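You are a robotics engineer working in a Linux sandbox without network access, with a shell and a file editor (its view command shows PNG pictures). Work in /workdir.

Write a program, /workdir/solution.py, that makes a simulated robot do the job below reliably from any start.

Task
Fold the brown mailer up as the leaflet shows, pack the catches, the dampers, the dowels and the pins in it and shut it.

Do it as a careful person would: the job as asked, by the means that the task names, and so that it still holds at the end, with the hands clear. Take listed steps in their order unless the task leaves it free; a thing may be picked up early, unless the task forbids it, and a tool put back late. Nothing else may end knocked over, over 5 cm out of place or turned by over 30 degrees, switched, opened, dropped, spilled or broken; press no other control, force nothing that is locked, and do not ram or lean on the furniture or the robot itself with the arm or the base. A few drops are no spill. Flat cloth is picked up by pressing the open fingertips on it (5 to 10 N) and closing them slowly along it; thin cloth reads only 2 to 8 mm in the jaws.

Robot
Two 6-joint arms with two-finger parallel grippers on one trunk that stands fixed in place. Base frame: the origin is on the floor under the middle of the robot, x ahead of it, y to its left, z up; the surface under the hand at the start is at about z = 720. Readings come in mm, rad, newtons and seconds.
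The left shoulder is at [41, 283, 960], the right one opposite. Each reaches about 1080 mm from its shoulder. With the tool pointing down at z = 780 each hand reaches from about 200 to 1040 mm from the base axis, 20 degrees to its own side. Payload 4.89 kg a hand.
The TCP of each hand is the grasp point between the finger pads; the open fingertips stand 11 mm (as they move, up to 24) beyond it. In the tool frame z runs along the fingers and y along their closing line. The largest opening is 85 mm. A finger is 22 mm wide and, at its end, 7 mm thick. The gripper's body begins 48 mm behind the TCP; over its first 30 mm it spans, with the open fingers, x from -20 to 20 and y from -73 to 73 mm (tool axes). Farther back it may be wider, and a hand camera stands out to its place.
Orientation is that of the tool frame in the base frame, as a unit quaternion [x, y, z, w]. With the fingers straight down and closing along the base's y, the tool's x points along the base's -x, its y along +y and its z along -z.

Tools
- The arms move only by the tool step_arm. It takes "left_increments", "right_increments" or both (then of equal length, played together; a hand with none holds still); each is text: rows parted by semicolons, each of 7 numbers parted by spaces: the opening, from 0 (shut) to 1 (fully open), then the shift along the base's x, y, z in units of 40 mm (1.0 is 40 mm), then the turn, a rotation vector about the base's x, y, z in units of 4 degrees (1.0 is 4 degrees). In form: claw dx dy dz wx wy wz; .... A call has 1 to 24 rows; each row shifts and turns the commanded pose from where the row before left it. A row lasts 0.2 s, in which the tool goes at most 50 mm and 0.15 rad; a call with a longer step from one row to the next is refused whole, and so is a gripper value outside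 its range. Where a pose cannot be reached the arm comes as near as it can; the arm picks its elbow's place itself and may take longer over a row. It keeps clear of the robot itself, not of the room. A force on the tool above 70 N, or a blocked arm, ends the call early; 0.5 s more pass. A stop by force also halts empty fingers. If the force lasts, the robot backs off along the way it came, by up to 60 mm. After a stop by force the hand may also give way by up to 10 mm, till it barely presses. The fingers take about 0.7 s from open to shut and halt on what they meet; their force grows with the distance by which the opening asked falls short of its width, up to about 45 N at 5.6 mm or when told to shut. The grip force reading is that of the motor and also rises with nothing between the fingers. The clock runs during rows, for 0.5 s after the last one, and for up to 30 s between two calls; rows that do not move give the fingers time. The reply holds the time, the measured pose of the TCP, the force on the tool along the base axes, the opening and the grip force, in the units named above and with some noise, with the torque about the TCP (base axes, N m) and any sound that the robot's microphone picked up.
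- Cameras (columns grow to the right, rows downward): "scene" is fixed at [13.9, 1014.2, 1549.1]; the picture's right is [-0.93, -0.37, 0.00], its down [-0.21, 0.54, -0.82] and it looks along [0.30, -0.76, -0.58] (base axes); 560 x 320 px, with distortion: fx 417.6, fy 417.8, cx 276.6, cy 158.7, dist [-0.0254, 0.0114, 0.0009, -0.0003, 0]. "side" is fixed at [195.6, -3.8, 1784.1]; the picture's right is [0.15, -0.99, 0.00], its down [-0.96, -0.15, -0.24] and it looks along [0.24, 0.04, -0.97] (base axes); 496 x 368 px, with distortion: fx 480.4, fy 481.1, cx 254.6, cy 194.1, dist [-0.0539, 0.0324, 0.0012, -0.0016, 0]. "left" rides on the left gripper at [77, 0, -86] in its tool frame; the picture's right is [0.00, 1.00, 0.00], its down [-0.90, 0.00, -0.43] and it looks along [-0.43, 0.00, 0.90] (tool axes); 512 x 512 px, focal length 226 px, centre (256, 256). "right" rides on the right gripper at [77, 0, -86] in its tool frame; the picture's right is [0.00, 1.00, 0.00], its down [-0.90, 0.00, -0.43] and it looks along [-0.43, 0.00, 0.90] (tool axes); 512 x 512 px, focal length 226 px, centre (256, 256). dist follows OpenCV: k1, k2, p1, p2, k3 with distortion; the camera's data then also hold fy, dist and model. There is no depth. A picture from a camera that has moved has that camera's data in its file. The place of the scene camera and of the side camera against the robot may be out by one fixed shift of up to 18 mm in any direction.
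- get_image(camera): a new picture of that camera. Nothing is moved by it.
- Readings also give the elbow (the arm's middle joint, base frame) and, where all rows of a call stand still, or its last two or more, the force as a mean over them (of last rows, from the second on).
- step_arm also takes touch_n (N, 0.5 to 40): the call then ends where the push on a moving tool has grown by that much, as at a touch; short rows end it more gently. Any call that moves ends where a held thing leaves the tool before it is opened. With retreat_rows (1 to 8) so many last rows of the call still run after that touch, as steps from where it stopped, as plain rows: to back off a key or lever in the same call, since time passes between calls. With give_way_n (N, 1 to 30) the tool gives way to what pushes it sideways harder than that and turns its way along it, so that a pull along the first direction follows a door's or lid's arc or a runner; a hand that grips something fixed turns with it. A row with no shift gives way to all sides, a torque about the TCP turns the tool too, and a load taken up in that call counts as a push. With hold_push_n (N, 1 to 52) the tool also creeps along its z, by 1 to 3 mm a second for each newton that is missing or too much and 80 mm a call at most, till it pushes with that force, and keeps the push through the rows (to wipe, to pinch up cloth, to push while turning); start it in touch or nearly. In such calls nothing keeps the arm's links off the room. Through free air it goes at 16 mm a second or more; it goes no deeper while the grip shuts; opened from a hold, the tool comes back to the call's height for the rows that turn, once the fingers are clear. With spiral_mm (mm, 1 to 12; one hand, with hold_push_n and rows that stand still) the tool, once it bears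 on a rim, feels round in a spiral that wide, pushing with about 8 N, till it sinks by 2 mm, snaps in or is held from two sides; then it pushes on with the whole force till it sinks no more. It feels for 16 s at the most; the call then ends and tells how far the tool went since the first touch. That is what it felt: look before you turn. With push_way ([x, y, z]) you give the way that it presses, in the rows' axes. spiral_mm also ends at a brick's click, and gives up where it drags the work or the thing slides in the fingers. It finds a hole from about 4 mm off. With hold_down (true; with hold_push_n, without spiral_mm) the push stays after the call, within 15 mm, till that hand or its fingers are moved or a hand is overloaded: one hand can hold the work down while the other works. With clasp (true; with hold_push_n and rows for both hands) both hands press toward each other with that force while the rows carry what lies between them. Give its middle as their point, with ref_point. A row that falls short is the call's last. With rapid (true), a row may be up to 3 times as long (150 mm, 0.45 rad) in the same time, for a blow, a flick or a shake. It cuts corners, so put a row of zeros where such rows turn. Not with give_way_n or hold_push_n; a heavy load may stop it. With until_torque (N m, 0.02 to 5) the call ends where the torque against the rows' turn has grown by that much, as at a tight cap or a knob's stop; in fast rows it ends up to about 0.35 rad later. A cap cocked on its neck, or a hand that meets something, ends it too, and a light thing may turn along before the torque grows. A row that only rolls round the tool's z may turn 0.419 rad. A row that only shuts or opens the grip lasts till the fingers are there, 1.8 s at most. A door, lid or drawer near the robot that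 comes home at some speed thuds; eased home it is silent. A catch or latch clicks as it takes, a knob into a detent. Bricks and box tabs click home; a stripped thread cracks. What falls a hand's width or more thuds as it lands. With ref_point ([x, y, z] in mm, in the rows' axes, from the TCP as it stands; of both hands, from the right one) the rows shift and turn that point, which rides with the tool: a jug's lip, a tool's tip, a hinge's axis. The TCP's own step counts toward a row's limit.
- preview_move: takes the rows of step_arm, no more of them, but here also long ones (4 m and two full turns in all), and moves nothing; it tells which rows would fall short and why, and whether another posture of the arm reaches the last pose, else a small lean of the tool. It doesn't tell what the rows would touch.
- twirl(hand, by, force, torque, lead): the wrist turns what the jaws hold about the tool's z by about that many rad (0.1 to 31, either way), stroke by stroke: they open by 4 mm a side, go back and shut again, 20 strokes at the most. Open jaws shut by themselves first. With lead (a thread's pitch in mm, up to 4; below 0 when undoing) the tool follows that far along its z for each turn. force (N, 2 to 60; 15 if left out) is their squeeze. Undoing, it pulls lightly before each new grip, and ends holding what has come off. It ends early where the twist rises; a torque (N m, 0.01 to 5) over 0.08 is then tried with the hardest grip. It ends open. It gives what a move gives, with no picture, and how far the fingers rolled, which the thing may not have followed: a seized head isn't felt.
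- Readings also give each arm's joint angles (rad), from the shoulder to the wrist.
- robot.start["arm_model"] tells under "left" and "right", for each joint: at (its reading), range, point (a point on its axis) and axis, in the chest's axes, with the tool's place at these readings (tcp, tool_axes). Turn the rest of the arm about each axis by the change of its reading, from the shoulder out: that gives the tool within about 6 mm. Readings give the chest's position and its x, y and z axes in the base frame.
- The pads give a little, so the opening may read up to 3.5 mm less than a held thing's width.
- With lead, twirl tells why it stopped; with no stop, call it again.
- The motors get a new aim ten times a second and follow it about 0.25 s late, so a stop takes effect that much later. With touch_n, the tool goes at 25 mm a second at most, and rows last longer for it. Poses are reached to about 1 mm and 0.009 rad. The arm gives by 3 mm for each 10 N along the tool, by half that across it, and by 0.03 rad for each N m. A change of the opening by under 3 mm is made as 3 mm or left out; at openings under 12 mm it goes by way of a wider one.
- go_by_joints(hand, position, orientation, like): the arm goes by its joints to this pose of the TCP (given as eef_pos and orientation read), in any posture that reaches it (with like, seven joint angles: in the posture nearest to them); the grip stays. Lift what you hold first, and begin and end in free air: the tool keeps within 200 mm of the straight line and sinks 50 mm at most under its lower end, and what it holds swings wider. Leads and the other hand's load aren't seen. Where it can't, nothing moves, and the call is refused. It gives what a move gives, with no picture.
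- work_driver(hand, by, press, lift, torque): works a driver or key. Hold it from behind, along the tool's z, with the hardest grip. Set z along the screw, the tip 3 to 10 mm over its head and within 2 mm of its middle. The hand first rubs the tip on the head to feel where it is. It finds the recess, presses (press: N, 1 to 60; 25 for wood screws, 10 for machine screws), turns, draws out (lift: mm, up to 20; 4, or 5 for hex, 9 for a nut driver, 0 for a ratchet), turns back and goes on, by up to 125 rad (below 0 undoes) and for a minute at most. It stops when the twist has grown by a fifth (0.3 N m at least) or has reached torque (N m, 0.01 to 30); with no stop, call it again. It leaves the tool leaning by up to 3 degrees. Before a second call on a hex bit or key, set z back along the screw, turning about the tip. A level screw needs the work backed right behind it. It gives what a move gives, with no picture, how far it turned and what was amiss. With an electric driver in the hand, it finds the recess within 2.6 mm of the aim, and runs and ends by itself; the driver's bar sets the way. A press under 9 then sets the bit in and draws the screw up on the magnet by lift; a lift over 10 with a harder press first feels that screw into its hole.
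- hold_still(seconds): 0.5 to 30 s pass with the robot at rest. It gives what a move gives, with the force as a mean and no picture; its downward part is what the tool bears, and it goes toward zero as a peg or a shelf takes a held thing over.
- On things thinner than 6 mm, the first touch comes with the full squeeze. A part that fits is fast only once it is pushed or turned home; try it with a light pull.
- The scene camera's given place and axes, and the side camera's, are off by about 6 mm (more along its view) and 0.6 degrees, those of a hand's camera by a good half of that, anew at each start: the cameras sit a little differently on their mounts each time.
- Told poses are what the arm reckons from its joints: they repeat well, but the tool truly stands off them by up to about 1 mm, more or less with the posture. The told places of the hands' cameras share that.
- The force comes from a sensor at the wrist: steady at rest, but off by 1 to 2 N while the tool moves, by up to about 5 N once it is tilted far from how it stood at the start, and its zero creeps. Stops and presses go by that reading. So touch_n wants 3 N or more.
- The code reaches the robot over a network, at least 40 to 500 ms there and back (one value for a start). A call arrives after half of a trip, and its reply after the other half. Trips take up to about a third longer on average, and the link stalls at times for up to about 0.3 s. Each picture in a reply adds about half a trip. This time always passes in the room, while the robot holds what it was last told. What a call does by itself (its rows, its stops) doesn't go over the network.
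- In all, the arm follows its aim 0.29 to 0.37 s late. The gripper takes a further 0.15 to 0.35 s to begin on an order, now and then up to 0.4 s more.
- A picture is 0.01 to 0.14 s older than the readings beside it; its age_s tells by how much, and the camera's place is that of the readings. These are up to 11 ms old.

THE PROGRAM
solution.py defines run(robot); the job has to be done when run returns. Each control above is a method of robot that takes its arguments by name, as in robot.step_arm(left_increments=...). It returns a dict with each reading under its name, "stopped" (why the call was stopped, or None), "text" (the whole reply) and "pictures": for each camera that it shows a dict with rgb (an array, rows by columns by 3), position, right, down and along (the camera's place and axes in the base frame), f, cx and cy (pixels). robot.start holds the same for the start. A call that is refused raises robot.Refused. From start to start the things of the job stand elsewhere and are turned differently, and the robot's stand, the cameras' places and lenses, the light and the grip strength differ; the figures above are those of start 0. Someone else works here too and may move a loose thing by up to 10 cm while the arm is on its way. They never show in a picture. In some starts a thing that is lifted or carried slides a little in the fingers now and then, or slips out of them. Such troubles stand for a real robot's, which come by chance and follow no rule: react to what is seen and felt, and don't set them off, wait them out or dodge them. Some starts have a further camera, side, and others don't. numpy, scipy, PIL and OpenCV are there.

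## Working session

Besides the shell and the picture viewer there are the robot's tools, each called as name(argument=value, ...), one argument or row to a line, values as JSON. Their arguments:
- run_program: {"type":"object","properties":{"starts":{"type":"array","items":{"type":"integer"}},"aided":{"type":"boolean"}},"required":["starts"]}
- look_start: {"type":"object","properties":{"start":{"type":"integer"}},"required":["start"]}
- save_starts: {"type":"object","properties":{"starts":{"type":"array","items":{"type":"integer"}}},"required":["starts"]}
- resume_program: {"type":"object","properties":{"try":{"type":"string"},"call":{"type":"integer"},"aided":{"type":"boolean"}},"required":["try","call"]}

Start 0 reads:
t: 0.0
left_eef_pos: [575.9, 213.9, 985.0]
left_orientation: [0.0, 1.0, 0.0, 0.0]
left_ft_force: [0.0, 0.0, 0.0]
left_ft_torque: [0.0, 0.0, 0.0]
left_width: 85.1
left_grasp_force: 0.1
left_joint angles: [0.136, 0.183, 0.0, 1.784, 1.967, 1.571, 0.136]
left_elbow: [135.8, 402.9, 1378.0]
right_eef_pos: [529.5, -184.8, 1015.8]
right_orientation: [0.0, 1.0, -0.001, 0.0]
right_ft_force: [0.0, 0.0, 0.0]
right_ft_torque: [0.0, 0.0, 0.0]
right_width: 85.1
right_grasp_force: 0.1
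right_joint angles: [0.208, 0.086, 0.0, 1.812, 1.897, 1.573, 0.208]
right_elbow: [94.0, -406.2, 1383.1]
chest position: [0.1, 0.3, 960.2]
chest axes: [[1.0, 0.0, 0.0], [0.0, 1.0, 0.0], [0.0, 0.0, 1.0]]
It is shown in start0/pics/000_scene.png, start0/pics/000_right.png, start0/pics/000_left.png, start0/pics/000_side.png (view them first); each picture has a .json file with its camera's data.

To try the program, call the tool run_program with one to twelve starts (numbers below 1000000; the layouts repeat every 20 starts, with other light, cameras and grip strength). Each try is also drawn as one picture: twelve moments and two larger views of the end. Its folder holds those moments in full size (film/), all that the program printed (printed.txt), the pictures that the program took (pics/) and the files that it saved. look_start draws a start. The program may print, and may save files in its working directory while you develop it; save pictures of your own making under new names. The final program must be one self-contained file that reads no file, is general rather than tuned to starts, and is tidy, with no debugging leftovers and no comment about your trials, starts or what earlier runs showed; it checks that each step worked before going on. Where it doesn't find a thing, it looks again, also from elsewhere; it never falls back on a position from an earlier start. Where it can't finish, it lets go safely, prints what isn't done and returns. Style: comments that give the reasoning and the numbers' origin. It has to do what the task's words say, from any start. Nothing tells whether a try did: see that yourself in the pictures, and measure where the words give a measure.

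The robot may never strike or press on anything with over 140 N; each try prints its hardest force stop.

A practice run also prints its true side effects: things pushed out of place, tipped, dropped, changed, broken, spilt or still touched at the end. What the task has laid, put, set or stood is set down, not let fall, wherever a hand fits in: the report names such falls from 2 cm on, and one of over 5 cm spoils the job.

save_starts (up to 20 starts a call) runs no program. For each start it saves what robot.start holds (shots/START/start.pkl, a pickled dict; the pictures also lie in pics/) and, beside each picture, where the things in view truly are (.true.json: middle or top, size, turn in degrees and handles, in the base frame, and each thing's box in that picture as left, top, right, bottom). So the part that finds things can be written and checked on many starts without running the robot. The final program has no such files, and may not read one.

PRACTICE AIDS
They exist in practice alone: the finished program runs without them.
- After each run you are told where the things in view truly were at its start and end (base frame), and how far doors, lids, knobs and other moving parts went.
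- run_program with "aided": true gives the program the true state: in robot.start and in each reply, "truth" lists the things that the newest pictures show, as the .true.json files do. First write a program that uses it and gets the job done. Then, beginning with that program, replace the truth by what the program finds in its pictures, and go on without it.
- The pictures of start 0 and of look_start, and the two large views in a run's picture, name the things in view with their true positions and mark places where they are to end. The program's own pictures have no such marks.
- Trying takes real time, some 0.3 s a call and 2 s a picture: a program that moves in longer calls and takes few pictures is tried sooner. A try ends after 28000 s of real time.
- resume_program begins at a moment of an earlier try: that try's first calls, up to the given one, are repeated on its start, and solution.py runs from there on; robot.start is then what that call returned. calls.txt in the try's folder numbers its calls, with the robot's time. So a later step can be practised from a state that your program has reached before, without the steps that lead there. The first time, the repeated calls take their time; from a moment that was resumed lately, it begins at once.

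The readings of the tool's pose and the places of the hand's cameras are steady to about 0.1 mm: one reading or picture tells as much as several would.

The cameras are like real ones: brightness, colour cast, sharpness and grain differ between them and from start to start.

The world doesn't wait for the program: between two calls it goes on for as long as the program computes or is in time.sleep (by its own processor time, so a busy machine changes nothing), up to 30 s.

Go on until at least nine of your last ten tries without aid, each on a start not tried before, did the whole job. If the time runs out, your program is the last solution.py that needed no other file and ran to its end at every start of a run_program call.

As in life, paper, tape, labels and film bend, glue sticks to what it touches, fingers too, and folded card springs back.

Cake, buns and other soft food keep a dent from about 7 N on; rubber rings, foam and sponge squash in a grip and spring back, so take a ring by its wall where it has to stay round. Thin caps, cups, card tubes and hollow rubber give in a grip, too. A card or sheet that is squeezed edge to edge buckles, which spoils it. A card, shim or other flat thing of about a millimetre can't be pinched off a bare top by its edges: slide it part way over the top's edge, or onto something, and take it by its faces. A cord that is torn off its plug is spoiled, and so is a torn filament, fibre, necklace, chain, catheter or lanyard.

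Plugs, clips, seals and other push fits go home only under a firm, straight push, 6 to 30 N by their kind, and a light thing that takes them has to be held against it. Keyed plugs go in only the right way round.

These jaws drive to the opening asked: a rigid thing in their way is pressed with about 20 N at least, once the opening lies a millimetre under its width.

```bash
cd /workdir; ls -laR . | head -100; cat start0/pics/*.json
```

```text
.:
total 16
drwxr-xr-x  4 agent agent 4096 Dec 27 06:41 .
drwxr-xr-x 22 root  root  4096 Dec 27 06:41 ..
drwxr-xr-x  2 agent agent 4096 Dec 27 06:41 pics
drwxr-xr-x  3 agent agent 4096 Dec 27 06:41 start0

./pics:
total 8
drwxr-xr-x 2 agent agent 4096 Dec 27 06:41 .
drwxr-xr-x 4 agent agent 4096 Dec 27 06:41 ..

./start0:
total 12
drwxr-xr-x 3 agent agent 4096 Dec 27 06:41 .
drwxr-xr-x 4 agent agent 4096 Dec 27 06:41 ..
drwxr-xr-x 2 agent agent 4096 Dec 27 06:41 pics

./start0/pics:
total 1196
drwxr-xr-x 2 agent agent   4096 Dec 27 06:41 .
drwxr-xr-x 3 agent agent   4096 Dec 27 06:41 ..
-rw-r--r-- 1 agent agent    192 Jan  1  1970 000_left.json
-rw-r--r-- 1 agent agent 338838 Jan  1  1970 000_left.png
-rw-r--r-- 1 agent agent    195 Jan  1  1970 000_right.json
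-rw-r--r-- 1 agent agent 311828 Jan  1  1970 000_right.png
-rw-r--r-- 1 agent agent    276 Jan  1  1970 000_scene.json
-rw-r--r-- 1 agent agent 270164 Jan  1  1970 000_scene.png
-rw-r--r-- 1 agent agent    274 Jan  1  1970 000_side.json
-rw-r--r-- 1 agent agent 274205 Jan  1  1970 000_side.png
{"position": [499.2, 213.6, 1072.0], "right": [-0.0012, 1.0, 0.0006], "down": [0.9022, 0.0009, 0.4312], "along": [0.4312, 0.001, -0.9022], "f": 225.9, "cx": 256.0, "cy": 256.0, "age_s": 0.034}{"position": [453.0, -184.1, 1101.2], "right": [-0.0005, 1.0, -0.0001], "down": [0.9023, 0.0005, 0.4311], "along": [0.4311, 0.0002, -0.9023], "f": 225.9, "cx": 256.0, "cy": 256.0, "age_s": 0.041}{"position": [13.9, 1014.2, 1549.1], "right": [-0.9289, -0.3703, 0.0], "down": [-0.2138, 0.5364, -0.8164], "along": [0.3023, -0.7584, -0.5774], "f": 417.6, "cx": 276.6, "cy": 158.7, "fy": 417.8, "dist": [-0.0254, 0.0114, 0.0009, -0.0003, 0], "model": "radial", "age_s": 0.073}{"position": [195.6, -3.8, 1784.1], "right": [0.1506, -0.9886, 0.0], "down": [-0.9592, -0.1461, -0.2422], "along": [0.2394, 0.0365, -0.9702], "f": 480.4, "cx": 254.6, "cy": 194.1, "fy": 481.1, "dist": [-0.0539, 0.0324, 0.0012, -0.0016, 0], "model": "radial", "age_s": 0.069}
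```

View /workdir/start0/pics/000_scene.png

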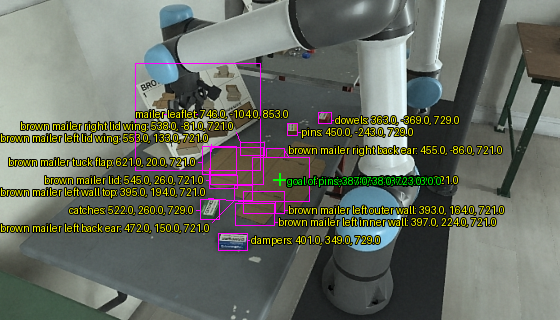

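View /workdir/start0/pics/000_side.png

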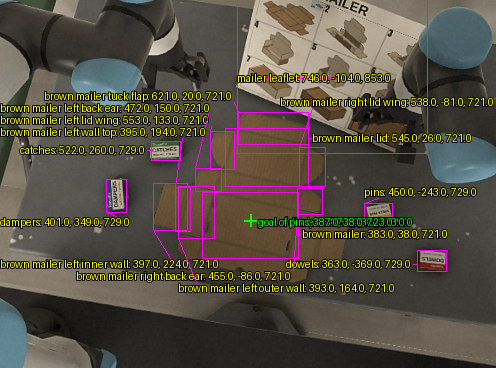

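View /workdir/start0/pics/000_left.png

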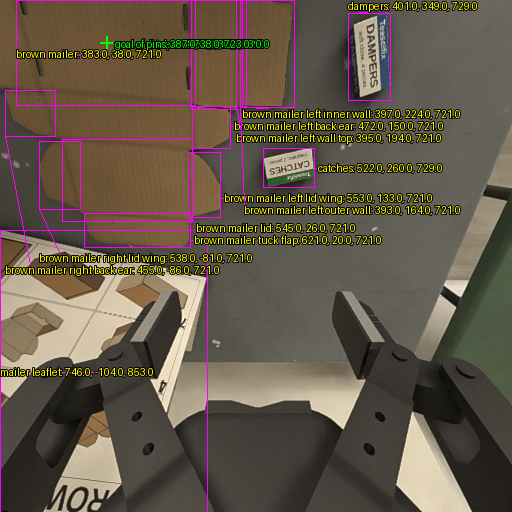

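View /workdir/start0/pics/000_right.png

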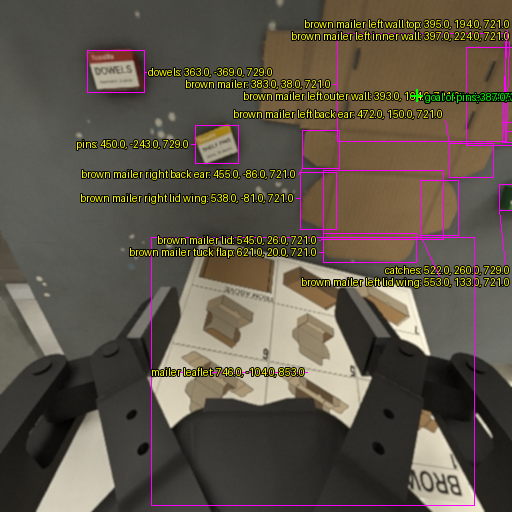

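save_starts(
  starts=[0,1,2,3,4,5,6,7,8,9,10,11,12,13,14,15,16,17,18,19],
)

```text
shots/0: start.pkl, pics/000_scene.true.json, pics/000_right.true.json, pics/000_left.true.json, pics/000_side.true.json
shots/1: start.pkl, pics/000_scene.true.json, pics/000_right.true.json, pics/000_left.true.json, pics/000_side.true.json
shots/2: start.pkl, pics/000_scene.true.json, pics/000_right.true.json, pics/000_left.true.json, pics/000_side.true.json
shots/3: start.pkl, pics/000_scene.true.json, pics/000_right.true.json, pics/000_left.true.json, pics/000_side.true.json
shots/4: start.pkl, pics/000_scene.true.json, pics/000_right.true.json, pics/000_left.true.json, pics/000_side.true.json
shots/5: start.pkl, pics/000_scene.true.json, pics/000_right.true.json, pics/000_left.true.json, pics/000_side.true.json
shots/6: start.pkl, pics/000_scene.true.json, pics/000_right.true.json, pics/000_left.true.json, pics/000_side.true.json
shots/7: start.pkl, pics/000_scene.true.json, pics/000_right.true.json, pics/000_left.true.json, pics/000_side.true.json
shots/8: start.pkl, pics/000_scene.true.json, pics/000_right.true.json, pics/000_left.true.json, pics/000_side.true.json
shots/9: start.pkl, pics/000_scene.true.json, pics/000_right.true.json, pics/000_left.true.json, pics/000_side.true.json
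shots/10: start.pkl, pics/000_scene.true.json, pics/000_right.true.json, pics/000_left.true.json, pics/000_side.true.json
shots/11: start.pkl, pics/000_scene.true.json, pics/000_right.true.json, pics/000_left.true.json, pics/000_side.true.json
shots/12: start.pkl, pics/000_scene.true.json, pics/000_right.true.json, pics/000_left.true.json, pics/000_side.true.json
shots/13: start.pkl, pics/000_scene.true.json, pics/000_right.true.json, pics/000_left.true.json, pics/000_side.true.json
shots/14: start.pkl, pics/000_scene.true.json, pics/000_right.true.json, pics/000_left.true.json, pics/000_side.true.json
shots/15: start.pkl, pics/000_scene.true.json, pics/000_right.true.json, pics/000_left.true.json, pics/000_side.true.json
shots/16: start.pkl, pics/000_scene.true.json, pics/000_right.true.json, pics/000_left.true.json, pics/000_side.true.json
shots/17: start.pkl, pics/000_scene.true.json, pics/000_right.true.json, pics/000_left.true.json, pics/000_side.true.json
shots/18: start.pkl, pics/000_scene.true.json, pics/000_right.true.json, pics/000_left.true.json, pics/000_side.true.json
shots/19: start.pkl, pics/000_scene.true.json, pics/000_right.true.json, pics/000_left.true.json, pics/000_side.true.json
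```

```bash
cd /workdir; ls -R shots | head -40; nproc; free -g; python3 -c "import cv2,scipy,numpy;print(cv2.__version__,scipy.__version__,numpy.__version__)"; python3 --version; pip list 2>/dev/null
```

```text
shots:
0
1
10
11
12
13
14
15
16
17
18
19
2
3
4
5
6
7
8
9

shots/0:
pics
start.pkl

shots/0/pics:
000_left.json
000_left.png
000_left.true.json
000_right.json
000_right.png
000_right.true.json
000_scene.json
000_scene.png
000_scene.true.json
000_side.json
000_side.png
000_side.true.json

2
               total        used        free      shared  buff/cache   available
Mem:               3           0           3           0           0           3
Swap:              0           0           0
4.12.0 1.16.1 2.3.5
Python 3.13.15
```

```bash
cd /workdir; python3 -c "
import pickle,json,numpy as np
for c in ['side','scene']:
    d=json.load(open(f'shots/0/pics/000_{c}.true.json'))
    print(d['time_s'])
    for t in d['things']: print(t)
"
python3 -c "
import cv2
for c in ['side','scene','left','right']:
    im=cv2.imread(f'/workdir/shots/0/pics/000_{c}.png')
    cv2.imwrite(f'/tmp/{c}.png',cv2.resize(im,None,fx=2.5,fy=2.5,interpolation=cv2.INTER_CUBIC))
"
```

```text
0.0
{'name': 'brown mailer', 'centre': [383.0, 38.0, 721.0], 'size': [196.0, 108.0, 3.0], 'yaw': -94.0, 'tilt': 0, 'foot_top_z': [720.0, 723.0], 'box': [202, 192, 298, 258]}
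{'name': 'catches', 'centre': [522.0, 260.0, 729.0], 'size': [66.0, 38.0, 18.0], 'yaw': -78.0, 'tilt': 0, 'foot_top_z': [720.0, 738.0], 'box': [151, 141, 180, 160]}
{'name': 'brown mailer inside', 'top': [387.0, 38.0, 723.0], 'size': [152.0, 81.0], 'yaw': -94.0}
{'name': 'dampers', 'centre': [401.0, 349.0, 729.0], 'size': [70.0, 36.0, 18.0], 'yaw': 17.0, 'tilt': 0, 'foot_top_z': [720.0, 738.0], 'box': [106, 179, 126, 212]}
{'name': 'dowels', 'centre': [363.0, -369.0, 729.0], 'size': [56.0, 38.0, 18.0], 'yaw': 93.0, 'tilt': 0, 'foot_top_z': [720.0, 738.0], 'box': [417, 250, 446, 271]}
{'name': 'pins', 'centre': [450.0, -243.0, 729.0], 'size': [52.0, 36.0, 18.0], 'yaw': 109.0, 'tilt': 0, 'foot_top_z': [720.0, 738.0], 'box': [364, 203, 392, 224]}
{'name': 'brown mailer left lid wing', 'centre': [553.0, 133.0, 721.0], 'handles': [[566.0, 150.0, 721.0]], 'moves': 'turns', 'axis': [1.0, -0.07, 0.0], 'pivot': [549.0, 113.0, 721.0], 'now': 0.0, 'shut_open': [90.0, 0.0], 'box': [210, 131, 234, 169]}
{'name': 'brown mailer left back ear', 'centre': [472.0, 150.0, 721.0], 'handles': [[470.0, 169.0, 721.0]], 'moves': 'turns', 'axis': [1.0, -0.07, 0.0], 'pivot': [472.0, 126.0, 721.0], 'now': 0.0, 'shut_open': [90.0, 0.0], 'box': [195, 168, 221, 191]}
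{'name': 'mailer leaflet', 'centre': [746.0, -104.0, 853.0], 'size': [420.0, 193.0, 265.0], 'yaw': -105.0, 'tilt': 0, 'foot_top_z': [720.0, 985.0], 'box': [237, -2, 427, 153]}
{'name': 'brown mailer right lid wing', 'centre': [538.0, -81.0, 721.0], 'handles': [[547.0, -100.0, 721.0]], 'moves': 'turns', 'axis': [-1.0, 0.07, 0.0], 'pivot': [536.0, -61.0, 721.0], 'now': 0.0, 'shut_open': [90.0, 0.0], 'box': [299, 147, 325, 186]}
{'name': 'brown mailer left inner wall', 'centre': [397.0, 224.0, 721.0], 'handles': [[399.0, 244.0, 721.0]], 'moves': 'turns', 'axis': [1.0, -0.07, 0.0], 'pivot': [395.0, 198.0, 721.0], 'now': 0.0, 'shut_open': [90.0, 0.0], 'box': [153, 183, 187, 230]}
{'name': 'brown mailer right back ear', 'centre': [455.0, -86.0, 721.0], 'handles': [[450.0, -104.0, 721.0]], 'moves': 'turns', 'axis': [-1.0, 0.07, 0.0], 'pivot': [459.0, -63.0, 721.0], 'now': 0.0, 'shut_open': [90.0, 0.0], 'box': [297, 188, 322, 214]}
{'name': 'brown mailer left wall top', 'centre': [395.0, 194.0, 721.0], 'moves': 'turns', 'axis': [1.0, -0.07, 0.0], 'pivot': [395.0, 191.0, 721.0], 'now': 0.0, 'shut_open': [90.0, 0.0], 'box': [175, 187, 190, 231]}
{'name': 'brown mailer left outer wall', 'centre': [393.0, 164.0, 721.0], 'moves': 'turns', 'axis': [1.0, -0.07, 0.0], 'pivot': [391.0, 136.0, 721.0], 'now': -0.0, 'shut_open': [90.0, 0.0], 'box': [178, 186, 214, 238]}
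{'name': 'brown mailer lid', 'centre': [545.0, 26.0, 721.0], 'moves': 'turns', 'axis': [-0.07, -1.0, 0.0], 'pivot': [492.0, 30.0, 721.0], 'now': -0.0, 'shut_open': [90.0, 0.0], 'box': [225, 128, 308, 186]}
{'name': 'brown mailer tuck flap', 'centre': [621.0, 20.0, 721.0], 'handles': [[637.0, 19.0, 721.0]], 'moves': 'turns', 'axis': [-0.07, -1.0, 0.0], 'pivot': [596.0, 22.0, 721.0], 'now': -0.0, 'shut_open': [90.0, 0.0], 'box': [238, 112, 308, 144]}
0.0
{'name': 'brown mailer', 'centre': [383.0, 38.0, 721.0], 'size': [196.0, 108.0, 3.0], 'yaw': -94.0, 'tilt': 0, 'foot_top_z': [720.0, 723.0], 'box': [252, 157, 309, 201]}
{'name': 'catches', 'centre': [522.0, 260.0, 729.0], 'size': [66.0, 38.0, 18.0], 'yaw': -78.0, 'tilt': 0, 'foot_top_z': [720.0, 738.0], 'box': [200, 199, 219, 219]}
{'name': 'brown mailer inside', 'top': [387.0, 38.0, 723.0], 'size': [152.0, 81.0], 'yaw': -94.0}
{'name': 'dampers', 'centre': [401.0, 349.0, 729.0], 'size': [70.0, 36.0, 18.0], 'yaw': 17.0, 'tilt': 0, 'foot_top_z': [720.0, 738.0], 'box': [218, 233, 247, 250]}
{'name': 'dowels', 'centre': [363.0, -369.0, 729.0], 'size': [56.0, 38.0, 18.0], 'yaw': 93.0, 'tilt': 0, 'foot_top_z': [720.0, 738.0], 'box': [318, 112, 331, 123]}
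{'name': 'pins', 'centre': [450.0, -243.0, 729.0], 'size': [52.0, 36.0, 18.0], 'yaw': 109.0, 'tilt': 0, 'foot_top_z': [720.0, 738.0], 'box': [287, 123, 297, 135]}
{'name': 'brown mailer left lid wing', 'centre': [553.0, 133.0, 721.0], 'handles': [[566.0, 150.0, 721.0]], 'moves': 'turns', 'axis': [1.0, -0.07, 0.0], 'pivot': [549.0, 113.0, 721.0], 'now': 0.0, 'shut_open': [90.0, 0.0], 'box': [209, 175, 237, 188]}
{'name': 'brown mailer left back ear', 'centre': [472.0, 150.0, 721.0], 'handles': [[470.0, 169.0, 721.0]], 'moves': 'turns', 'axis': [1.0, -0.07, 0.0], 'pivot': [472.0, 126.0, 721.0], 'now': 0.0, 'shut_open': [90.0, 0.0], 'box': [234, 185, 252, 200]}
{'name': 'mailer leaflet', 'centre': [746.0, -104.0, 853.0], 'size': [420.0, 193.0, 265.0], 'yaw': -105.0, 'tilt': 0, 'foot_top_z': [720.0, 985.0], 'box': [135, 63, 260, 170]}
{'name': 'brown mailer right lid wing', 'centre': [538.0, -81.0, 721.0], 'handles': [[547.0, -100.0, 721.0]], 'moves': 'turns', 'axis': [-1.0, 0.07, 0.0], 'pivot': [536.0, -61.0, 721.0], 'now': 0.0, 'shut_open': [90.0, 0.0], 'box': [240, 142, 264, 155]}
{'name': 'brown mailer left inner wall', 'centre': [397.0, 224.0, 721.0], 'handles': [[399.0, 244.0, 721.0]], 'moves': 'turns', 'axis': [1.0, -0.07, 0.0], 'pivot': [395.0, 198.0, 721.0], 'now': 0.0, 'shut_open': [90.0, 0.0], 'box': [235, 203, 274, 225]}
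{'name': 'brown mailer right back ear', 'centre': [455.0, -86.0, 721.0], 'handles': [[450.0, -104.0, 721.0]], 'moves': 'turns', 'axis': [-1.0, 0.07, 0.0], 'pivot': [459.0, -63.0, 721.0], 'now': 0.0, 'shut_open': [90.0, 0.0], 'box': [266, 148, 284, 157]}
{'name': 'brown mailer left wall top', 'centre': [395.0, 194.0, 721.0], 'moves': 'turns', 'axis': [1.0, -0.07, 0.0], 'pivot': [395.0, 191.0, 721.0], 'now': 0.0, 'shut_open': [90.0, 0.0], 'box': [243, 201, 275, 213]}
{'name': 'brown mailer left outer wall', 'centre': [393.0, 164.0, 721.0], 'moves': 'turns', 'axis': [1.0, -0.07, 0.0], 'pivot': [391.0, 136.0, 721.0], 'now': -0.0, 'shut_open': [90.0, 0.0], 'box': [243, 191, 284, 213]}
{'name': 'brown mailer lid', 'centre': [545.0, 26.0, 721.0], 'moves': 'turns', 'axis': [-0.07, -1.0, 0.0], 'pivot': [492.0, 30.0, 721.0], 'now': -0.0, 'shut_open': [90.0, 0.0], 'box': [210, 147, 263, 184]}
{'name': 'brown mailer tuck flap', 'centre': [621.0, 20.0, 721.0], 'handles': [[637.0, 19.0, 721.0]], 'moves': 'turns', 'axis': [-0.07, -1.0, 0.0], 'pivot': [596.0, 22.0, 721.0], 'now': -0.0, 'shut_open': [90.0, 0.0], 'box': [202, 146, 236, 174]}
```

View /tmp/side.png

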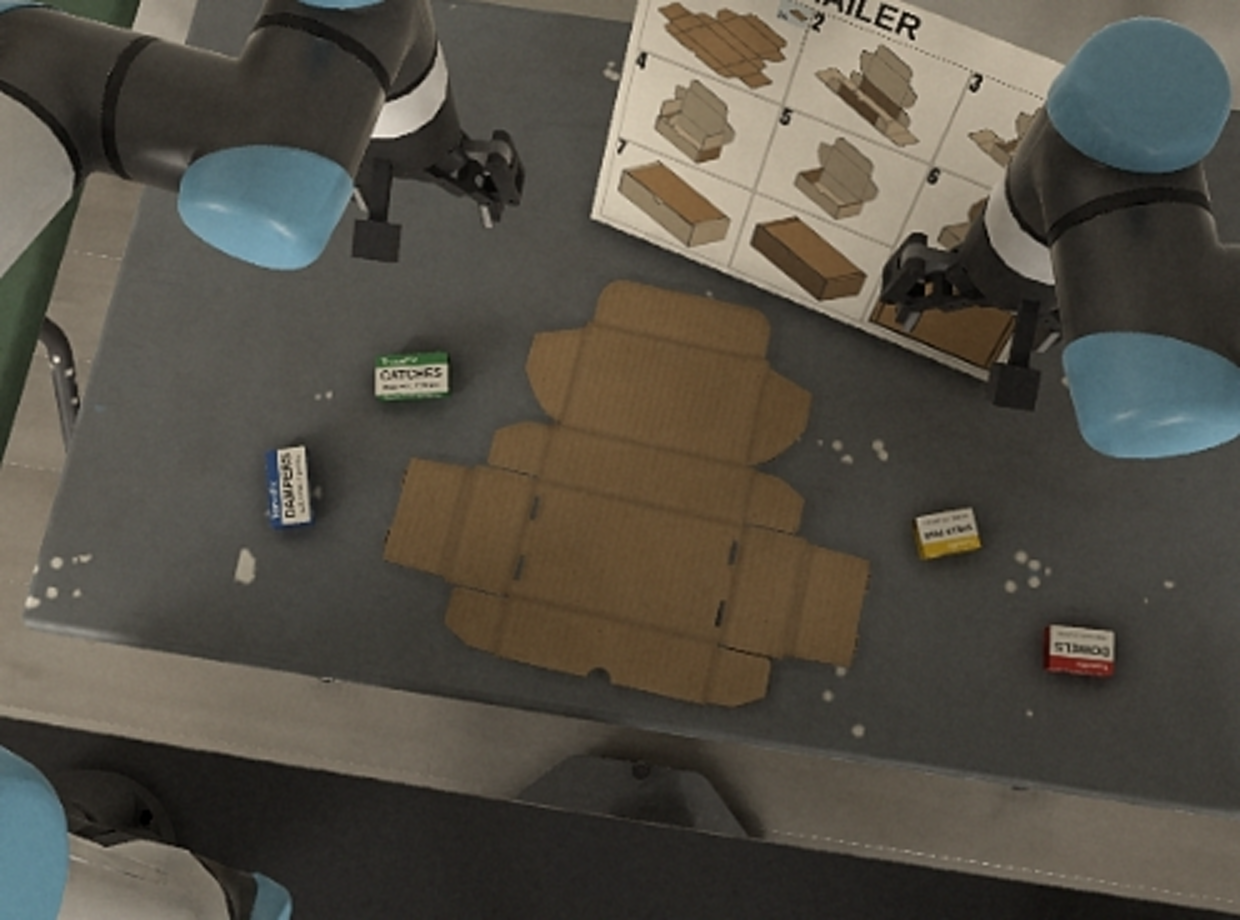

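```bash
cd /workdir; python3 -c "
import cv2,numpy as np,os
for c in ['side','scene']:
    ims=[]
    for s in range(20):
        im=cv2.imread(f'shots/{s}/pics/000_{c}.png')
        print(s,c,im.shape)
        im=cv2.resize(im,(480,356 if c=='side' else 280))
        cv2.putText(im,str(s),(5,25),0,1,(0,255,255),2)
        ims.append(im)
    cv2.imwrite(f'/tmp/all_{c}.png',np.vstack([np.hstack(ims[i*4:i*4+4]) for i in range(5)]))
" | tr '\n' ';'
python3 -c "
import json
for s in range(20):
    T={}
    for c in ['side','scene','left','right']:
        for t in json.load(open(f'/workdir/shots/{s}/pics/000_{c}.true.json'))['things']: T[t['name']]=t
    print(s,[(n,T[n].get('centre',T[n].get('top')),T[n]['size'],T[n]['yaw']) for n in T if 'size' in T[n]])
"
```

```text
0 side (368, 496, 3);1 side (368, 496, 3);2 side (368, 496, 3);3 side (368, 496, 3);4 side (368, 496, 3);5 side (368, 496, 3);6 side (368, 496, 3);7 side (368, 496, 3);8 side (368, 496, 3);9 side (368, 496, 3);10 side (368, 496, 3);11 side (368, 496, 3);12 side (368, 496, 3);13 side (368, 496, 3);14 side (368, 496, 3);15 side (368, 496, 3);16 side (368, 496, 3);17 side (368, 496, 3);18 side (368, 496, 3);19 side (368, 496, 3);0 scene (320, 560, 3);1 scene (320, 560, 3);2 scene (320, 560, 3);3 scene (320, 560, 3);4 scene (320, 560, 3);5 scene (320, 560, 3);6 scene (320, 560, 3);7 scene (320, 560, 3);8 scene (320, 560, 3);9 scene (320, 560, 3);10 scene (320, 560, 3);11 scene (320, 560, 3);12 scene (320, 560, 3);13 scene (320, 560, 3);14 scene (320, 560, 3);15 scene (320, 560, 3);16 scene (320, 560, 3);17 scene (320, 560, 3);18 scene (320, 560, 3);19 scene (320, 560, 3);0 [('brown mailer', [383.0, 38.0, 721.0], [196.0, 108.0, 3.0], -94.0), ('catches', [522.0, 260.0, 729.0], [66.0, 38.0, 18.0], -78.0), ('brown mailer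 inside', [387.0, 38.0, 723.0], [152.0, 81.0], -94.0), ('dampers', [401.0, 349.0, 729.0], [70.0, 36.0, 18.0], 17.0), ('dowels', [363.0, -369.0, 729.0], [56.0, 38.0, 18.0], 93.0), ('pins', [450.0, -243.0, 729.0], [52.0, 36.0, 18.0], 109.0), ('mailer leaflet', [746.0, -104.0, 853.0], [420.0, 193.0, 265.0], -105.0)]
1 [('brown mailer', [507.0, -3.0, 721.0], [196.0, 108.0, 3.0], -88.0), ('catches', [620.0, 397.0, 729.0], [66.0, 38.0, 18.0], 134.0), ('brown mailer inside', [511.0, -3.0, 723.0], [152.0, 81.0], -88.0), ('dampers', [739.0, 194.0, 729.0], [70.0, 36.0, 18.0], -147.0), ('dowels', [759.0, -211.0, 729.0], [56.0, 38.0, 18.0], 106.0), ('pins', [666.0, -372.0, 729.0], [52.0, 36.0, 18.0], 55.0)]
2 [('brown mailer', [589.0, 59.0, 721.0], [196.0, 108.0, 3.0], 138.0), ('catches', [547.0, 315.0, 729.0], [66.0, 38.0, 18.0], 77.0), ('brown mailer inside', [587.0, 57.0, 723.0], [152.0, 81.0], 138.0), ('dampers', [689.0, 275.0, 729.0], [70.0, 36.0, 18.0], -37.0), ('dowels', [547.0, -398.0, 729.0], [56.0, 38.0, 18.0], -127.0), ('pins', [628.0, -331.0, 729.0], [52.0, 36.0, 18.0], -77.0), ('mailer leaflet', [919.0, 82.0, 853.0], [420.0, 193.0, 265.0], -75.0)]
3 [('brown mailer', [453.0, -140.0, 721.0], [196.0, 108.0, 3.0], -45.0), ('catches', [408.0, 297.0, 729.0], [66.0, 38.0, 18.0], -27.0), ('brown mailer inside', [455.0, -137.0, 723.0], [152.0, 81.0], -45.0), ('dampers', [530.0, 266.0, 729.0], [70.0, 36.0, 18.0], 44.0), ('dowels', [493.0, -481.0, 729.0], [56.0, 38.0, 18.0], -1.0), ('pins', [392.0, -318.0, 729.0], [52.0, 36.0, 18.0], -58.0)]
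4 [('brown mailer', [511.0, -73.0, 721.0], [196.0, 108.0, 3.0], -80.0), ('catches', [450.0, 235.0, 729.0], [66.0, 38.0, 18.0], 142.0), ('brown mailer inside', [515.0, -72.0, 723.0], [152.0, 81.0], -80.0), ('dampers', [744.0, 174.0, 729.0], [70.0, 36.0, 18.0], -170.0), ('dowels', [652.0, -251.0, 729.0], [56.0, 38.0, 18.0], 2.0), ('pins', [537.0, -405.0, 729.0], [52.0, 36.0, 18.0], 90.0)]
5 [('brown mailer', [654.0, 48.0, 721.0], [196.0, 108.0, 3.0], 173.0), ('catches', [514.0, 342.0, 729.0], [66.0, 38.0, 18.0], 33.0), ('brown mailer inside', [654.0, 44.0, 723.0], [152.0, 81.0], 173.0), ('dampers', [523.0, 247.0, 729.0], [70.0, 36.0, 18.0], -124.0), ('dowels', [588.0, -363.0, 729.0], [56.0, 38.0, 18.0], -138.0), ('pins', [814.0, -279.0, 729.0], [52.0, 36.0, 18.0], 78.0)]
6 [('brown mailer', [492.0, 56.0, 721.0], [196.0, 108.0, 3.0], -60.0), ('catches', [671.0, 322.0, 729.0], [66.0, 38.0, 18.0], -42.0), ('brown mailer inside', [495.0, 58.0, 723.0], [152.0, 81.0], -60.0), ('dampers', [468.0, 431.0, 729.0], [70.0, 36.0, 18.0], -145.0), ('dowels', [718.0, -94.0, 729.0], [56.0, 38.0, 18.0], 144.0), ('pins', [520.0, -360.0, 729.0], [52.0, 36.0, 18.0], -132.0), ('mailer leaflet', [865.0, 179.0, 853.0], [420.0, 193.0, 265.0], -80.0)]
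7 [('brown mailer', [662.0, 110.0, 721.0], [196.0, 108.0, 3.0], 97.0), ('catches', [530.0, 300.0, 729.0], [66.0, 38.0, 18.0], -40.0), ('brown mailer inside', [658.0, 109.0, 723.0], [152.0, 81.0], 97.0), ('dampers', [633.0, 408.0, 729.0], [70.0, 36.0, 18.0], 88.0), ('dowels', [827.0, -225.0, 729.0], [56.0, 38.0, 18.0], 100.0), ('pins', [627.0, -274.0, 729.0], [52.0, 36.0, 18.0], 107.0)]
8 [('brown mailer', [680.0, -158.0, 721.0], [196.0, 108.0, 3.0], 100.0), ('catches', [574.0, 116.0, 729.0], [66.0, 38.0, 18.0], 12.0), ('brown mailer inside', [676.0, -159.0, 723.0], [152.0, 81.0], 100.0), ('dampers', [647.0, 196.0, 729.0], [70.0, 36.0, 18.0], 145.0), ('dowels', [718.0, -478.0, 729.0], [56.0, 38.0, 18.0], -124.0), ('pins', [462.0, -318.0, 729.0], [52.0, 36.0, 18.0], -169.0)]
9 [('brown mailer', [385.0, -43.0, 721.0], [196.0, 108.0, 3.0], -94.0), ('catches', [558.0, 136.0, 729.0], [66.0, 38.0, 18.0], 49.0), ('brown mailer inside', [389.0, -43.0, 723.0], [152.0, 81.0], -94.0), ('dampers', [386.0, 232.0, 729.0], [70.0, 36.0, 18.0], -114.0), ('dowels', [386.0, -354.0, 729.0], [56.0, 38.0, 18.0], -52.0), ('pins', [409.0, -479.0, 729.0], [52.0, 36.0, 18.0], -21.0), ('mailer leaflet', [770.0, -78.0, 853.0], [420.0, 193.0, 265.0], -94.0)]
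10 [('brown mailer', [555.0, 110.0, 721.0], [196.0, 108.0, 3.0], -120.0), ('catches', [816.0, 227.0, 729.0], [66.0, 38.0, 18.0], 131.0), ('brown mailer inside', [558.0, 108.0, 723.0], [152.0, 81.0], -120.0), ('dampers', [476.0, 379.0, 729.0], [70.0, 36.0, 18.0], 97.0), ('dowels', [687.0, -183.0, 729.0], [56.0, 38.0, 18.0], 16.0), ('pins', [575.0, -169.0, 729.0], [52.0, 36.0, 18.0], 33.0)]
11 [('brown mailer', [598.0, 119.0, 721.0], [196.0, 108.0, 3.0], -126.0), ('catches', [508.0, 366.0, 729.0], [66.0, 38.0, 18.0], -99.0), ('brown mailer inside', [601.0, 117.0, 723.0], [152.0, 81.0], -126.0), ('dampers', [618.0, 402.0, 729.0], [70.0, 36.0, 18.0], -135.0), ('dowels', [493.0, -136.0, 729.0], [56.0, 38.0, 18.0], 93.0), ('pins', [561.0, -262.0, 729.0], [52.0, 36.0, 18.0], 94.0)]
12 [('brown mailer', [611.0, -15.0, 721.0], [196.0, 108.0, 3.0], -150.0), ('catches', [594.0, 239.0, 729.0], [66.0, 38.0, 18.0], -106.0), ('brown mailer inside', [613.0, -19.0, 723.0], [152.0, 81.0], -150.0), ('dampers', [602.0, 359.0, 729.0], [70.0, 36.0, 18.0], 73.0), ('dowels', [710.0, -419.0, 729.0], [56.0, 38.0, 18.0], -111.0), ('pins', [501.0, -247.0, 729.0], [52.0, 36.0, 18.0], 111.0)]
13 [('brown mailer', [580.0, 91.0, 721.0], [196.0, 108.0, 3.0], -87.0), ('catches', [541.0, 448.0, 729.0], [66.0, 38.0, 18.0], 121.0), ('brown mailer inside', [584.0, 91.0, 723.0], [152.0, 81.0], -87.0), ('dampers', [685.0, 297.0, 729.0], [70.0, 36.0, 18.0], 63.0), ('dowels', [486.0, -141.0, 729.0], [56.0, 38.0, 18.0], 131.0), ('pins', [677.0, -207.0, 729.0], [52.0, 36.0, 18.0], 136.0)]
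14 [('brown mailer', [490.0, 51.0, 721.0], [196.0, 108.0, 3.0], 32.0), ('catches', [653.0, 255.0, 729.0], [66.0, 38.0, 18.0], -97.0), ('brown mailer inside', [488.0, 55.0, 723.0], [152.0, 81.0], 32.0), ('dampers', [553.0, 400.0, 729.0], [70.0, 36.0, 18.0], 102.0), ('dowels', [391.0, -332.0, 729.0], [56.0, 38.0, 18.0], -75.0), ('pins', [543.0, -248.0, 729.0], [52.0, 36.0, 18.0], -6.0)]
15 [('brown mailer', [435.0, 15.0, 721.0], [196.0, 108.0, 3.0], -97.0), ('catches', [494.0, 334.0, 729.0], [66.0, 38.0, 18.0], -6.0), ('brown mailer inside', [439.0, 14.0, 723.0], [152.0, 81.0], -97.0), ('dampers', [599.0, 290.0, 729.0], [70.0, 36.0, 18.0], 107.0), ('dowels', [502.0, -266.0, 729.0], [56.0, 38.0, 18.0], 2.0), ('pins', [390.0, -317.0, 729.0], [52.0, 36.0, 18.0], -91.0), ('mailer leaflet', [822.0, 32.0, 853.0], [420.0, 193.0, 265.0], -80.0)]
16 [('brown mailer', [559.0, 11.0, 721.0], [196.0, 108.0, 3.0], -37.0), ('catches', [546.0, 341.0, 729.0], [66.0, 38.0, 18.0], -102.0), ('brown mailer inside', [561.0, 14.0, 723.0], [152.0, 81.0], -37.0), ('dampers', [450.0, 293.0, 729.0], [70.0, 36.0, 18.0], 59.0), ('dowels', [597.0, -386.0, 729.0], [56.0, 38.0, 18.0], 50.0), ('pins', [458.0, -285.0, 729.0], [52.0, 36.0, 18.0], 98.0)]
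17 [('brown mailer', [491.0, -11.0, 721.0], [196.0, 108.0, 3.0], -71.0), ('catches', [522.0, 333.0, 729.0], [66.0, 38.0, 18.0], -180.0), ('brown mailer inside', [495.0, -10.0, 723.0], [152.0, 81.0], -71.0), ('dampers', [439.0, 423.0, 729.0], [70.0, 36.0, 18.0], -17.0), ('dowels', [385.0, -286.0, 729.0], [56.0, 38.0, 18.0], 106.0), ('pins', [616.0, -252.0, 729.0], [52.0, 36.0, 18.0], 153.0), ('mailer leaflet', [862.0, 30.0, 853.0], [420.0, 193.0, 265.0], -90.0)]
18 [('brown mailer', [569.0, -86.0, 721.0], [196.0, 108.0, 3.0], -62.0), ('catches', [635.0, 340.0, 729.0], [66.0, 38.0, 18.0], -1.0), ('brown mailer inside', [573.0, -84.0, 723.0], [152.0, 81.0], -62.0), ('dampers', [503.0, 265.0, 729.0], [70.0, 36.0, 18.0], -18.0), ('dowels', [680.0, -351.0, 729.0], [56.0, 38.0, 18.0], -172.0), ('pins', [519.0, -343.0, 729.0], [52.0, 36.0, 18.0], 161.0)]
19 [('brown mailer', [472.0, -94.0, 721.0], [196.0, 108.0, 3.0], 20.0), ('catches', [391.0, 368.0, 729.0], [66.0, 38.0, 18.0], -116.0), ('brown mailer inside', [471.0, -90.0, 723.0], [152.0, 81.0], 20.0), ('dampers', [525.0, 344.0, 729.0], [70.0, 36.0, 18.0], -27.0), ('dowels', [534.0, -358.0, 729.0], [56.0, 38.0, 18.0], 105.0), ('pins', [357.0, -382.0, 729.0], [52.0, 36.0, 18.0], 144.0), ('mailer leaflet', [799.0, 10.0, 853.0], [420.0, 193.0, 265.0], -90.0)]
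```

View /tmp/all_side.png

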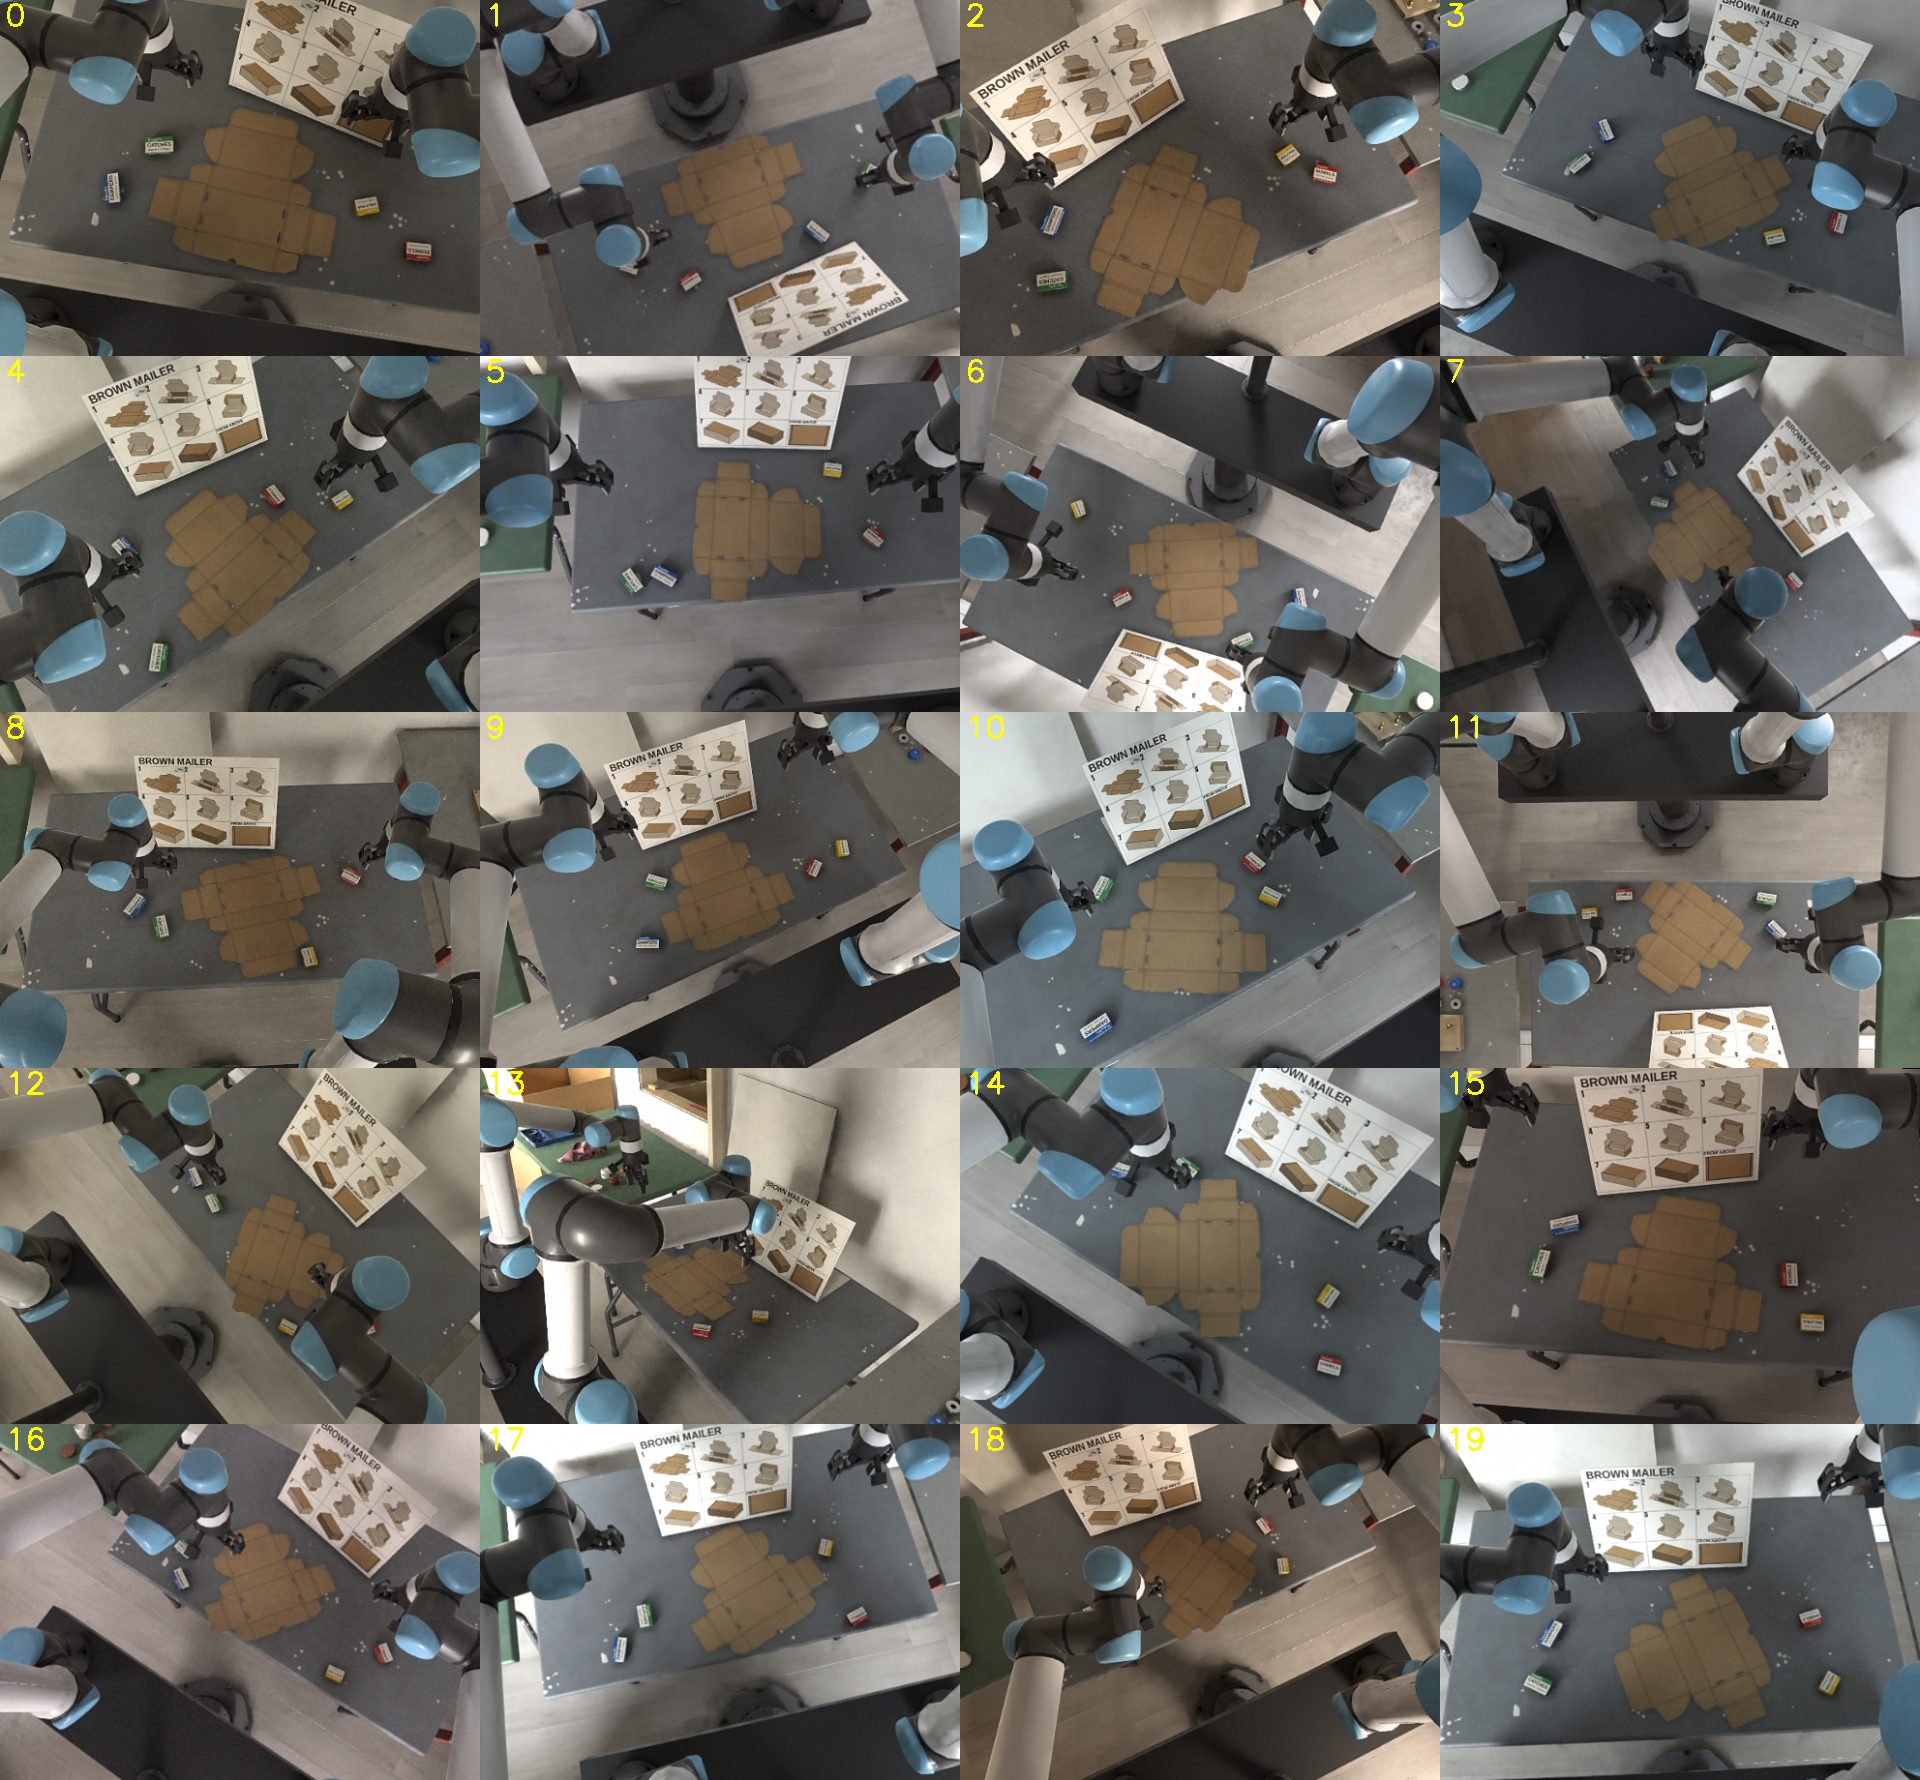

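```bash
mkdir -p /workdir/dev; cd /workdir; cat > dev/base.py <<'EOF'
import numpy as np, cv2, math
from scipy.spatial.transform import Rotation as Rot

def unit(v):
    v = np.asarray(v, float); return v / np.linalg.norm(v)

def frame(z, y):
    z = unit(z); y = np.asarray(y, float); y = unit(y - z * (y @ z))
    return np.column_stack([np.cross(y, z), y, z])

class Bot:
    def __init__(self, robot):
        self.r = robot; self.last = robot.start
        self.cmd = {}; self.claw = {}
        for h in ('left', 'right'):
            self.cmd[h] = self.pose(h); self.claw[h] = self.last[h + '_width'] / 85.
    def pose(self, h):
        return np.array(self.last[h + '_eef_pos'], float), Rot.from_quat(self.last[h + '_orientation']).as_matrix()
    def rows(self, h, p, R, n=None, claw=None, v=35., w=0.12):
        p0, R0 = self.cmd[h]
        d = np.asarray(p, float) - p0; rv = Rot.from_matrix(R @ R0.T).as_rotvec()
        if n is None: n = int(max(1, math.ceil(np.linalg.norm(d) / v), math.ceil(np.linalg.norm(rv) / w)))
        c = self.claw[h] if claw is None else claw
        self.claw[h] = c
        self.cmd[h] = (np.asarray(p, float), R)
        return [[min(1, c), *(d / n / 40), *(np.degrees(rv) / n / 4)]] * n
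    def play(self, h, rows, **kw):
        for i in range(0, len(rows), 24):
            txt = '; '.join(' '.join('%.5f' % x for x in r) for r in rows[i:i + 24])
            self.last = self.r.step_arm(**{h + '_increments': txt}, **kw)
            if self.last['stopped']:
                print('stopped', self.last['stopped']); self.cmd[h] = self.pose(h); break
        return self.last
    def go(self, h, p, R=None, claw=None, v=35., **kw):
        R = self.cmd[h][1] if R is None else R
        return self.play(h, self.rows(h, p, R, claw=claw, v=v), **kw)
EOF
cat > dev/e1.py <<'EOF'
def run(robot):
    b = Bot(robot)
    print(dir(robot))
    c = np.array([746., -104, 853]); yaw = math.radians(-105)
    u = np.array([math.cos(yaw), math.sin(yaw), 0]); n = np.array([u[1], -u[0], 0])  # toward robot
    print(u, n)
    up = unit(-n * 0.5 + np.array([0, 0, 0.87])); nn = unit(n * 0.87 + np.array([0, 0, 0.5]))
    r = b.go('left', [450, 400, 1050]); print(r['text']); print(r.keys(), r['pictures'].keys())
    for du, dv, dist in [(0, 0, 300), (-130, 60, 215), (0, 60, 215), (130, 60, 215), (130, -20, 215), (0, -20, 215), (-130, -20, 215)]:
        cam = c + n * 25 + u * du + up * dv + nn * dist
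        along = unit(-nn + 0.45 * up)
        right = -u
        down = np.cross(along, right)
        Rc = np.column_stack([right, down, along])
        Ct = np.column_stack([[0, 1, 0], [-0.902, 0, -0.431], [-0.431, 0, 0.902]])
        R = Rc @ Ct.T
        R = frame(R[:, 2], R[:, 1])
        p = cam - R @ np.array([77, 0, -86.])
        r = b.go('right', p, R)
        print(p, r['right_eef_pos'], r['stopped'])
        r = robot.get_image(camera='right'); print(r.keys(), r['pictures'].keys())
EOF
cat dev/base.py dev/e1.py > solution.py
```

```text
(no output)
```

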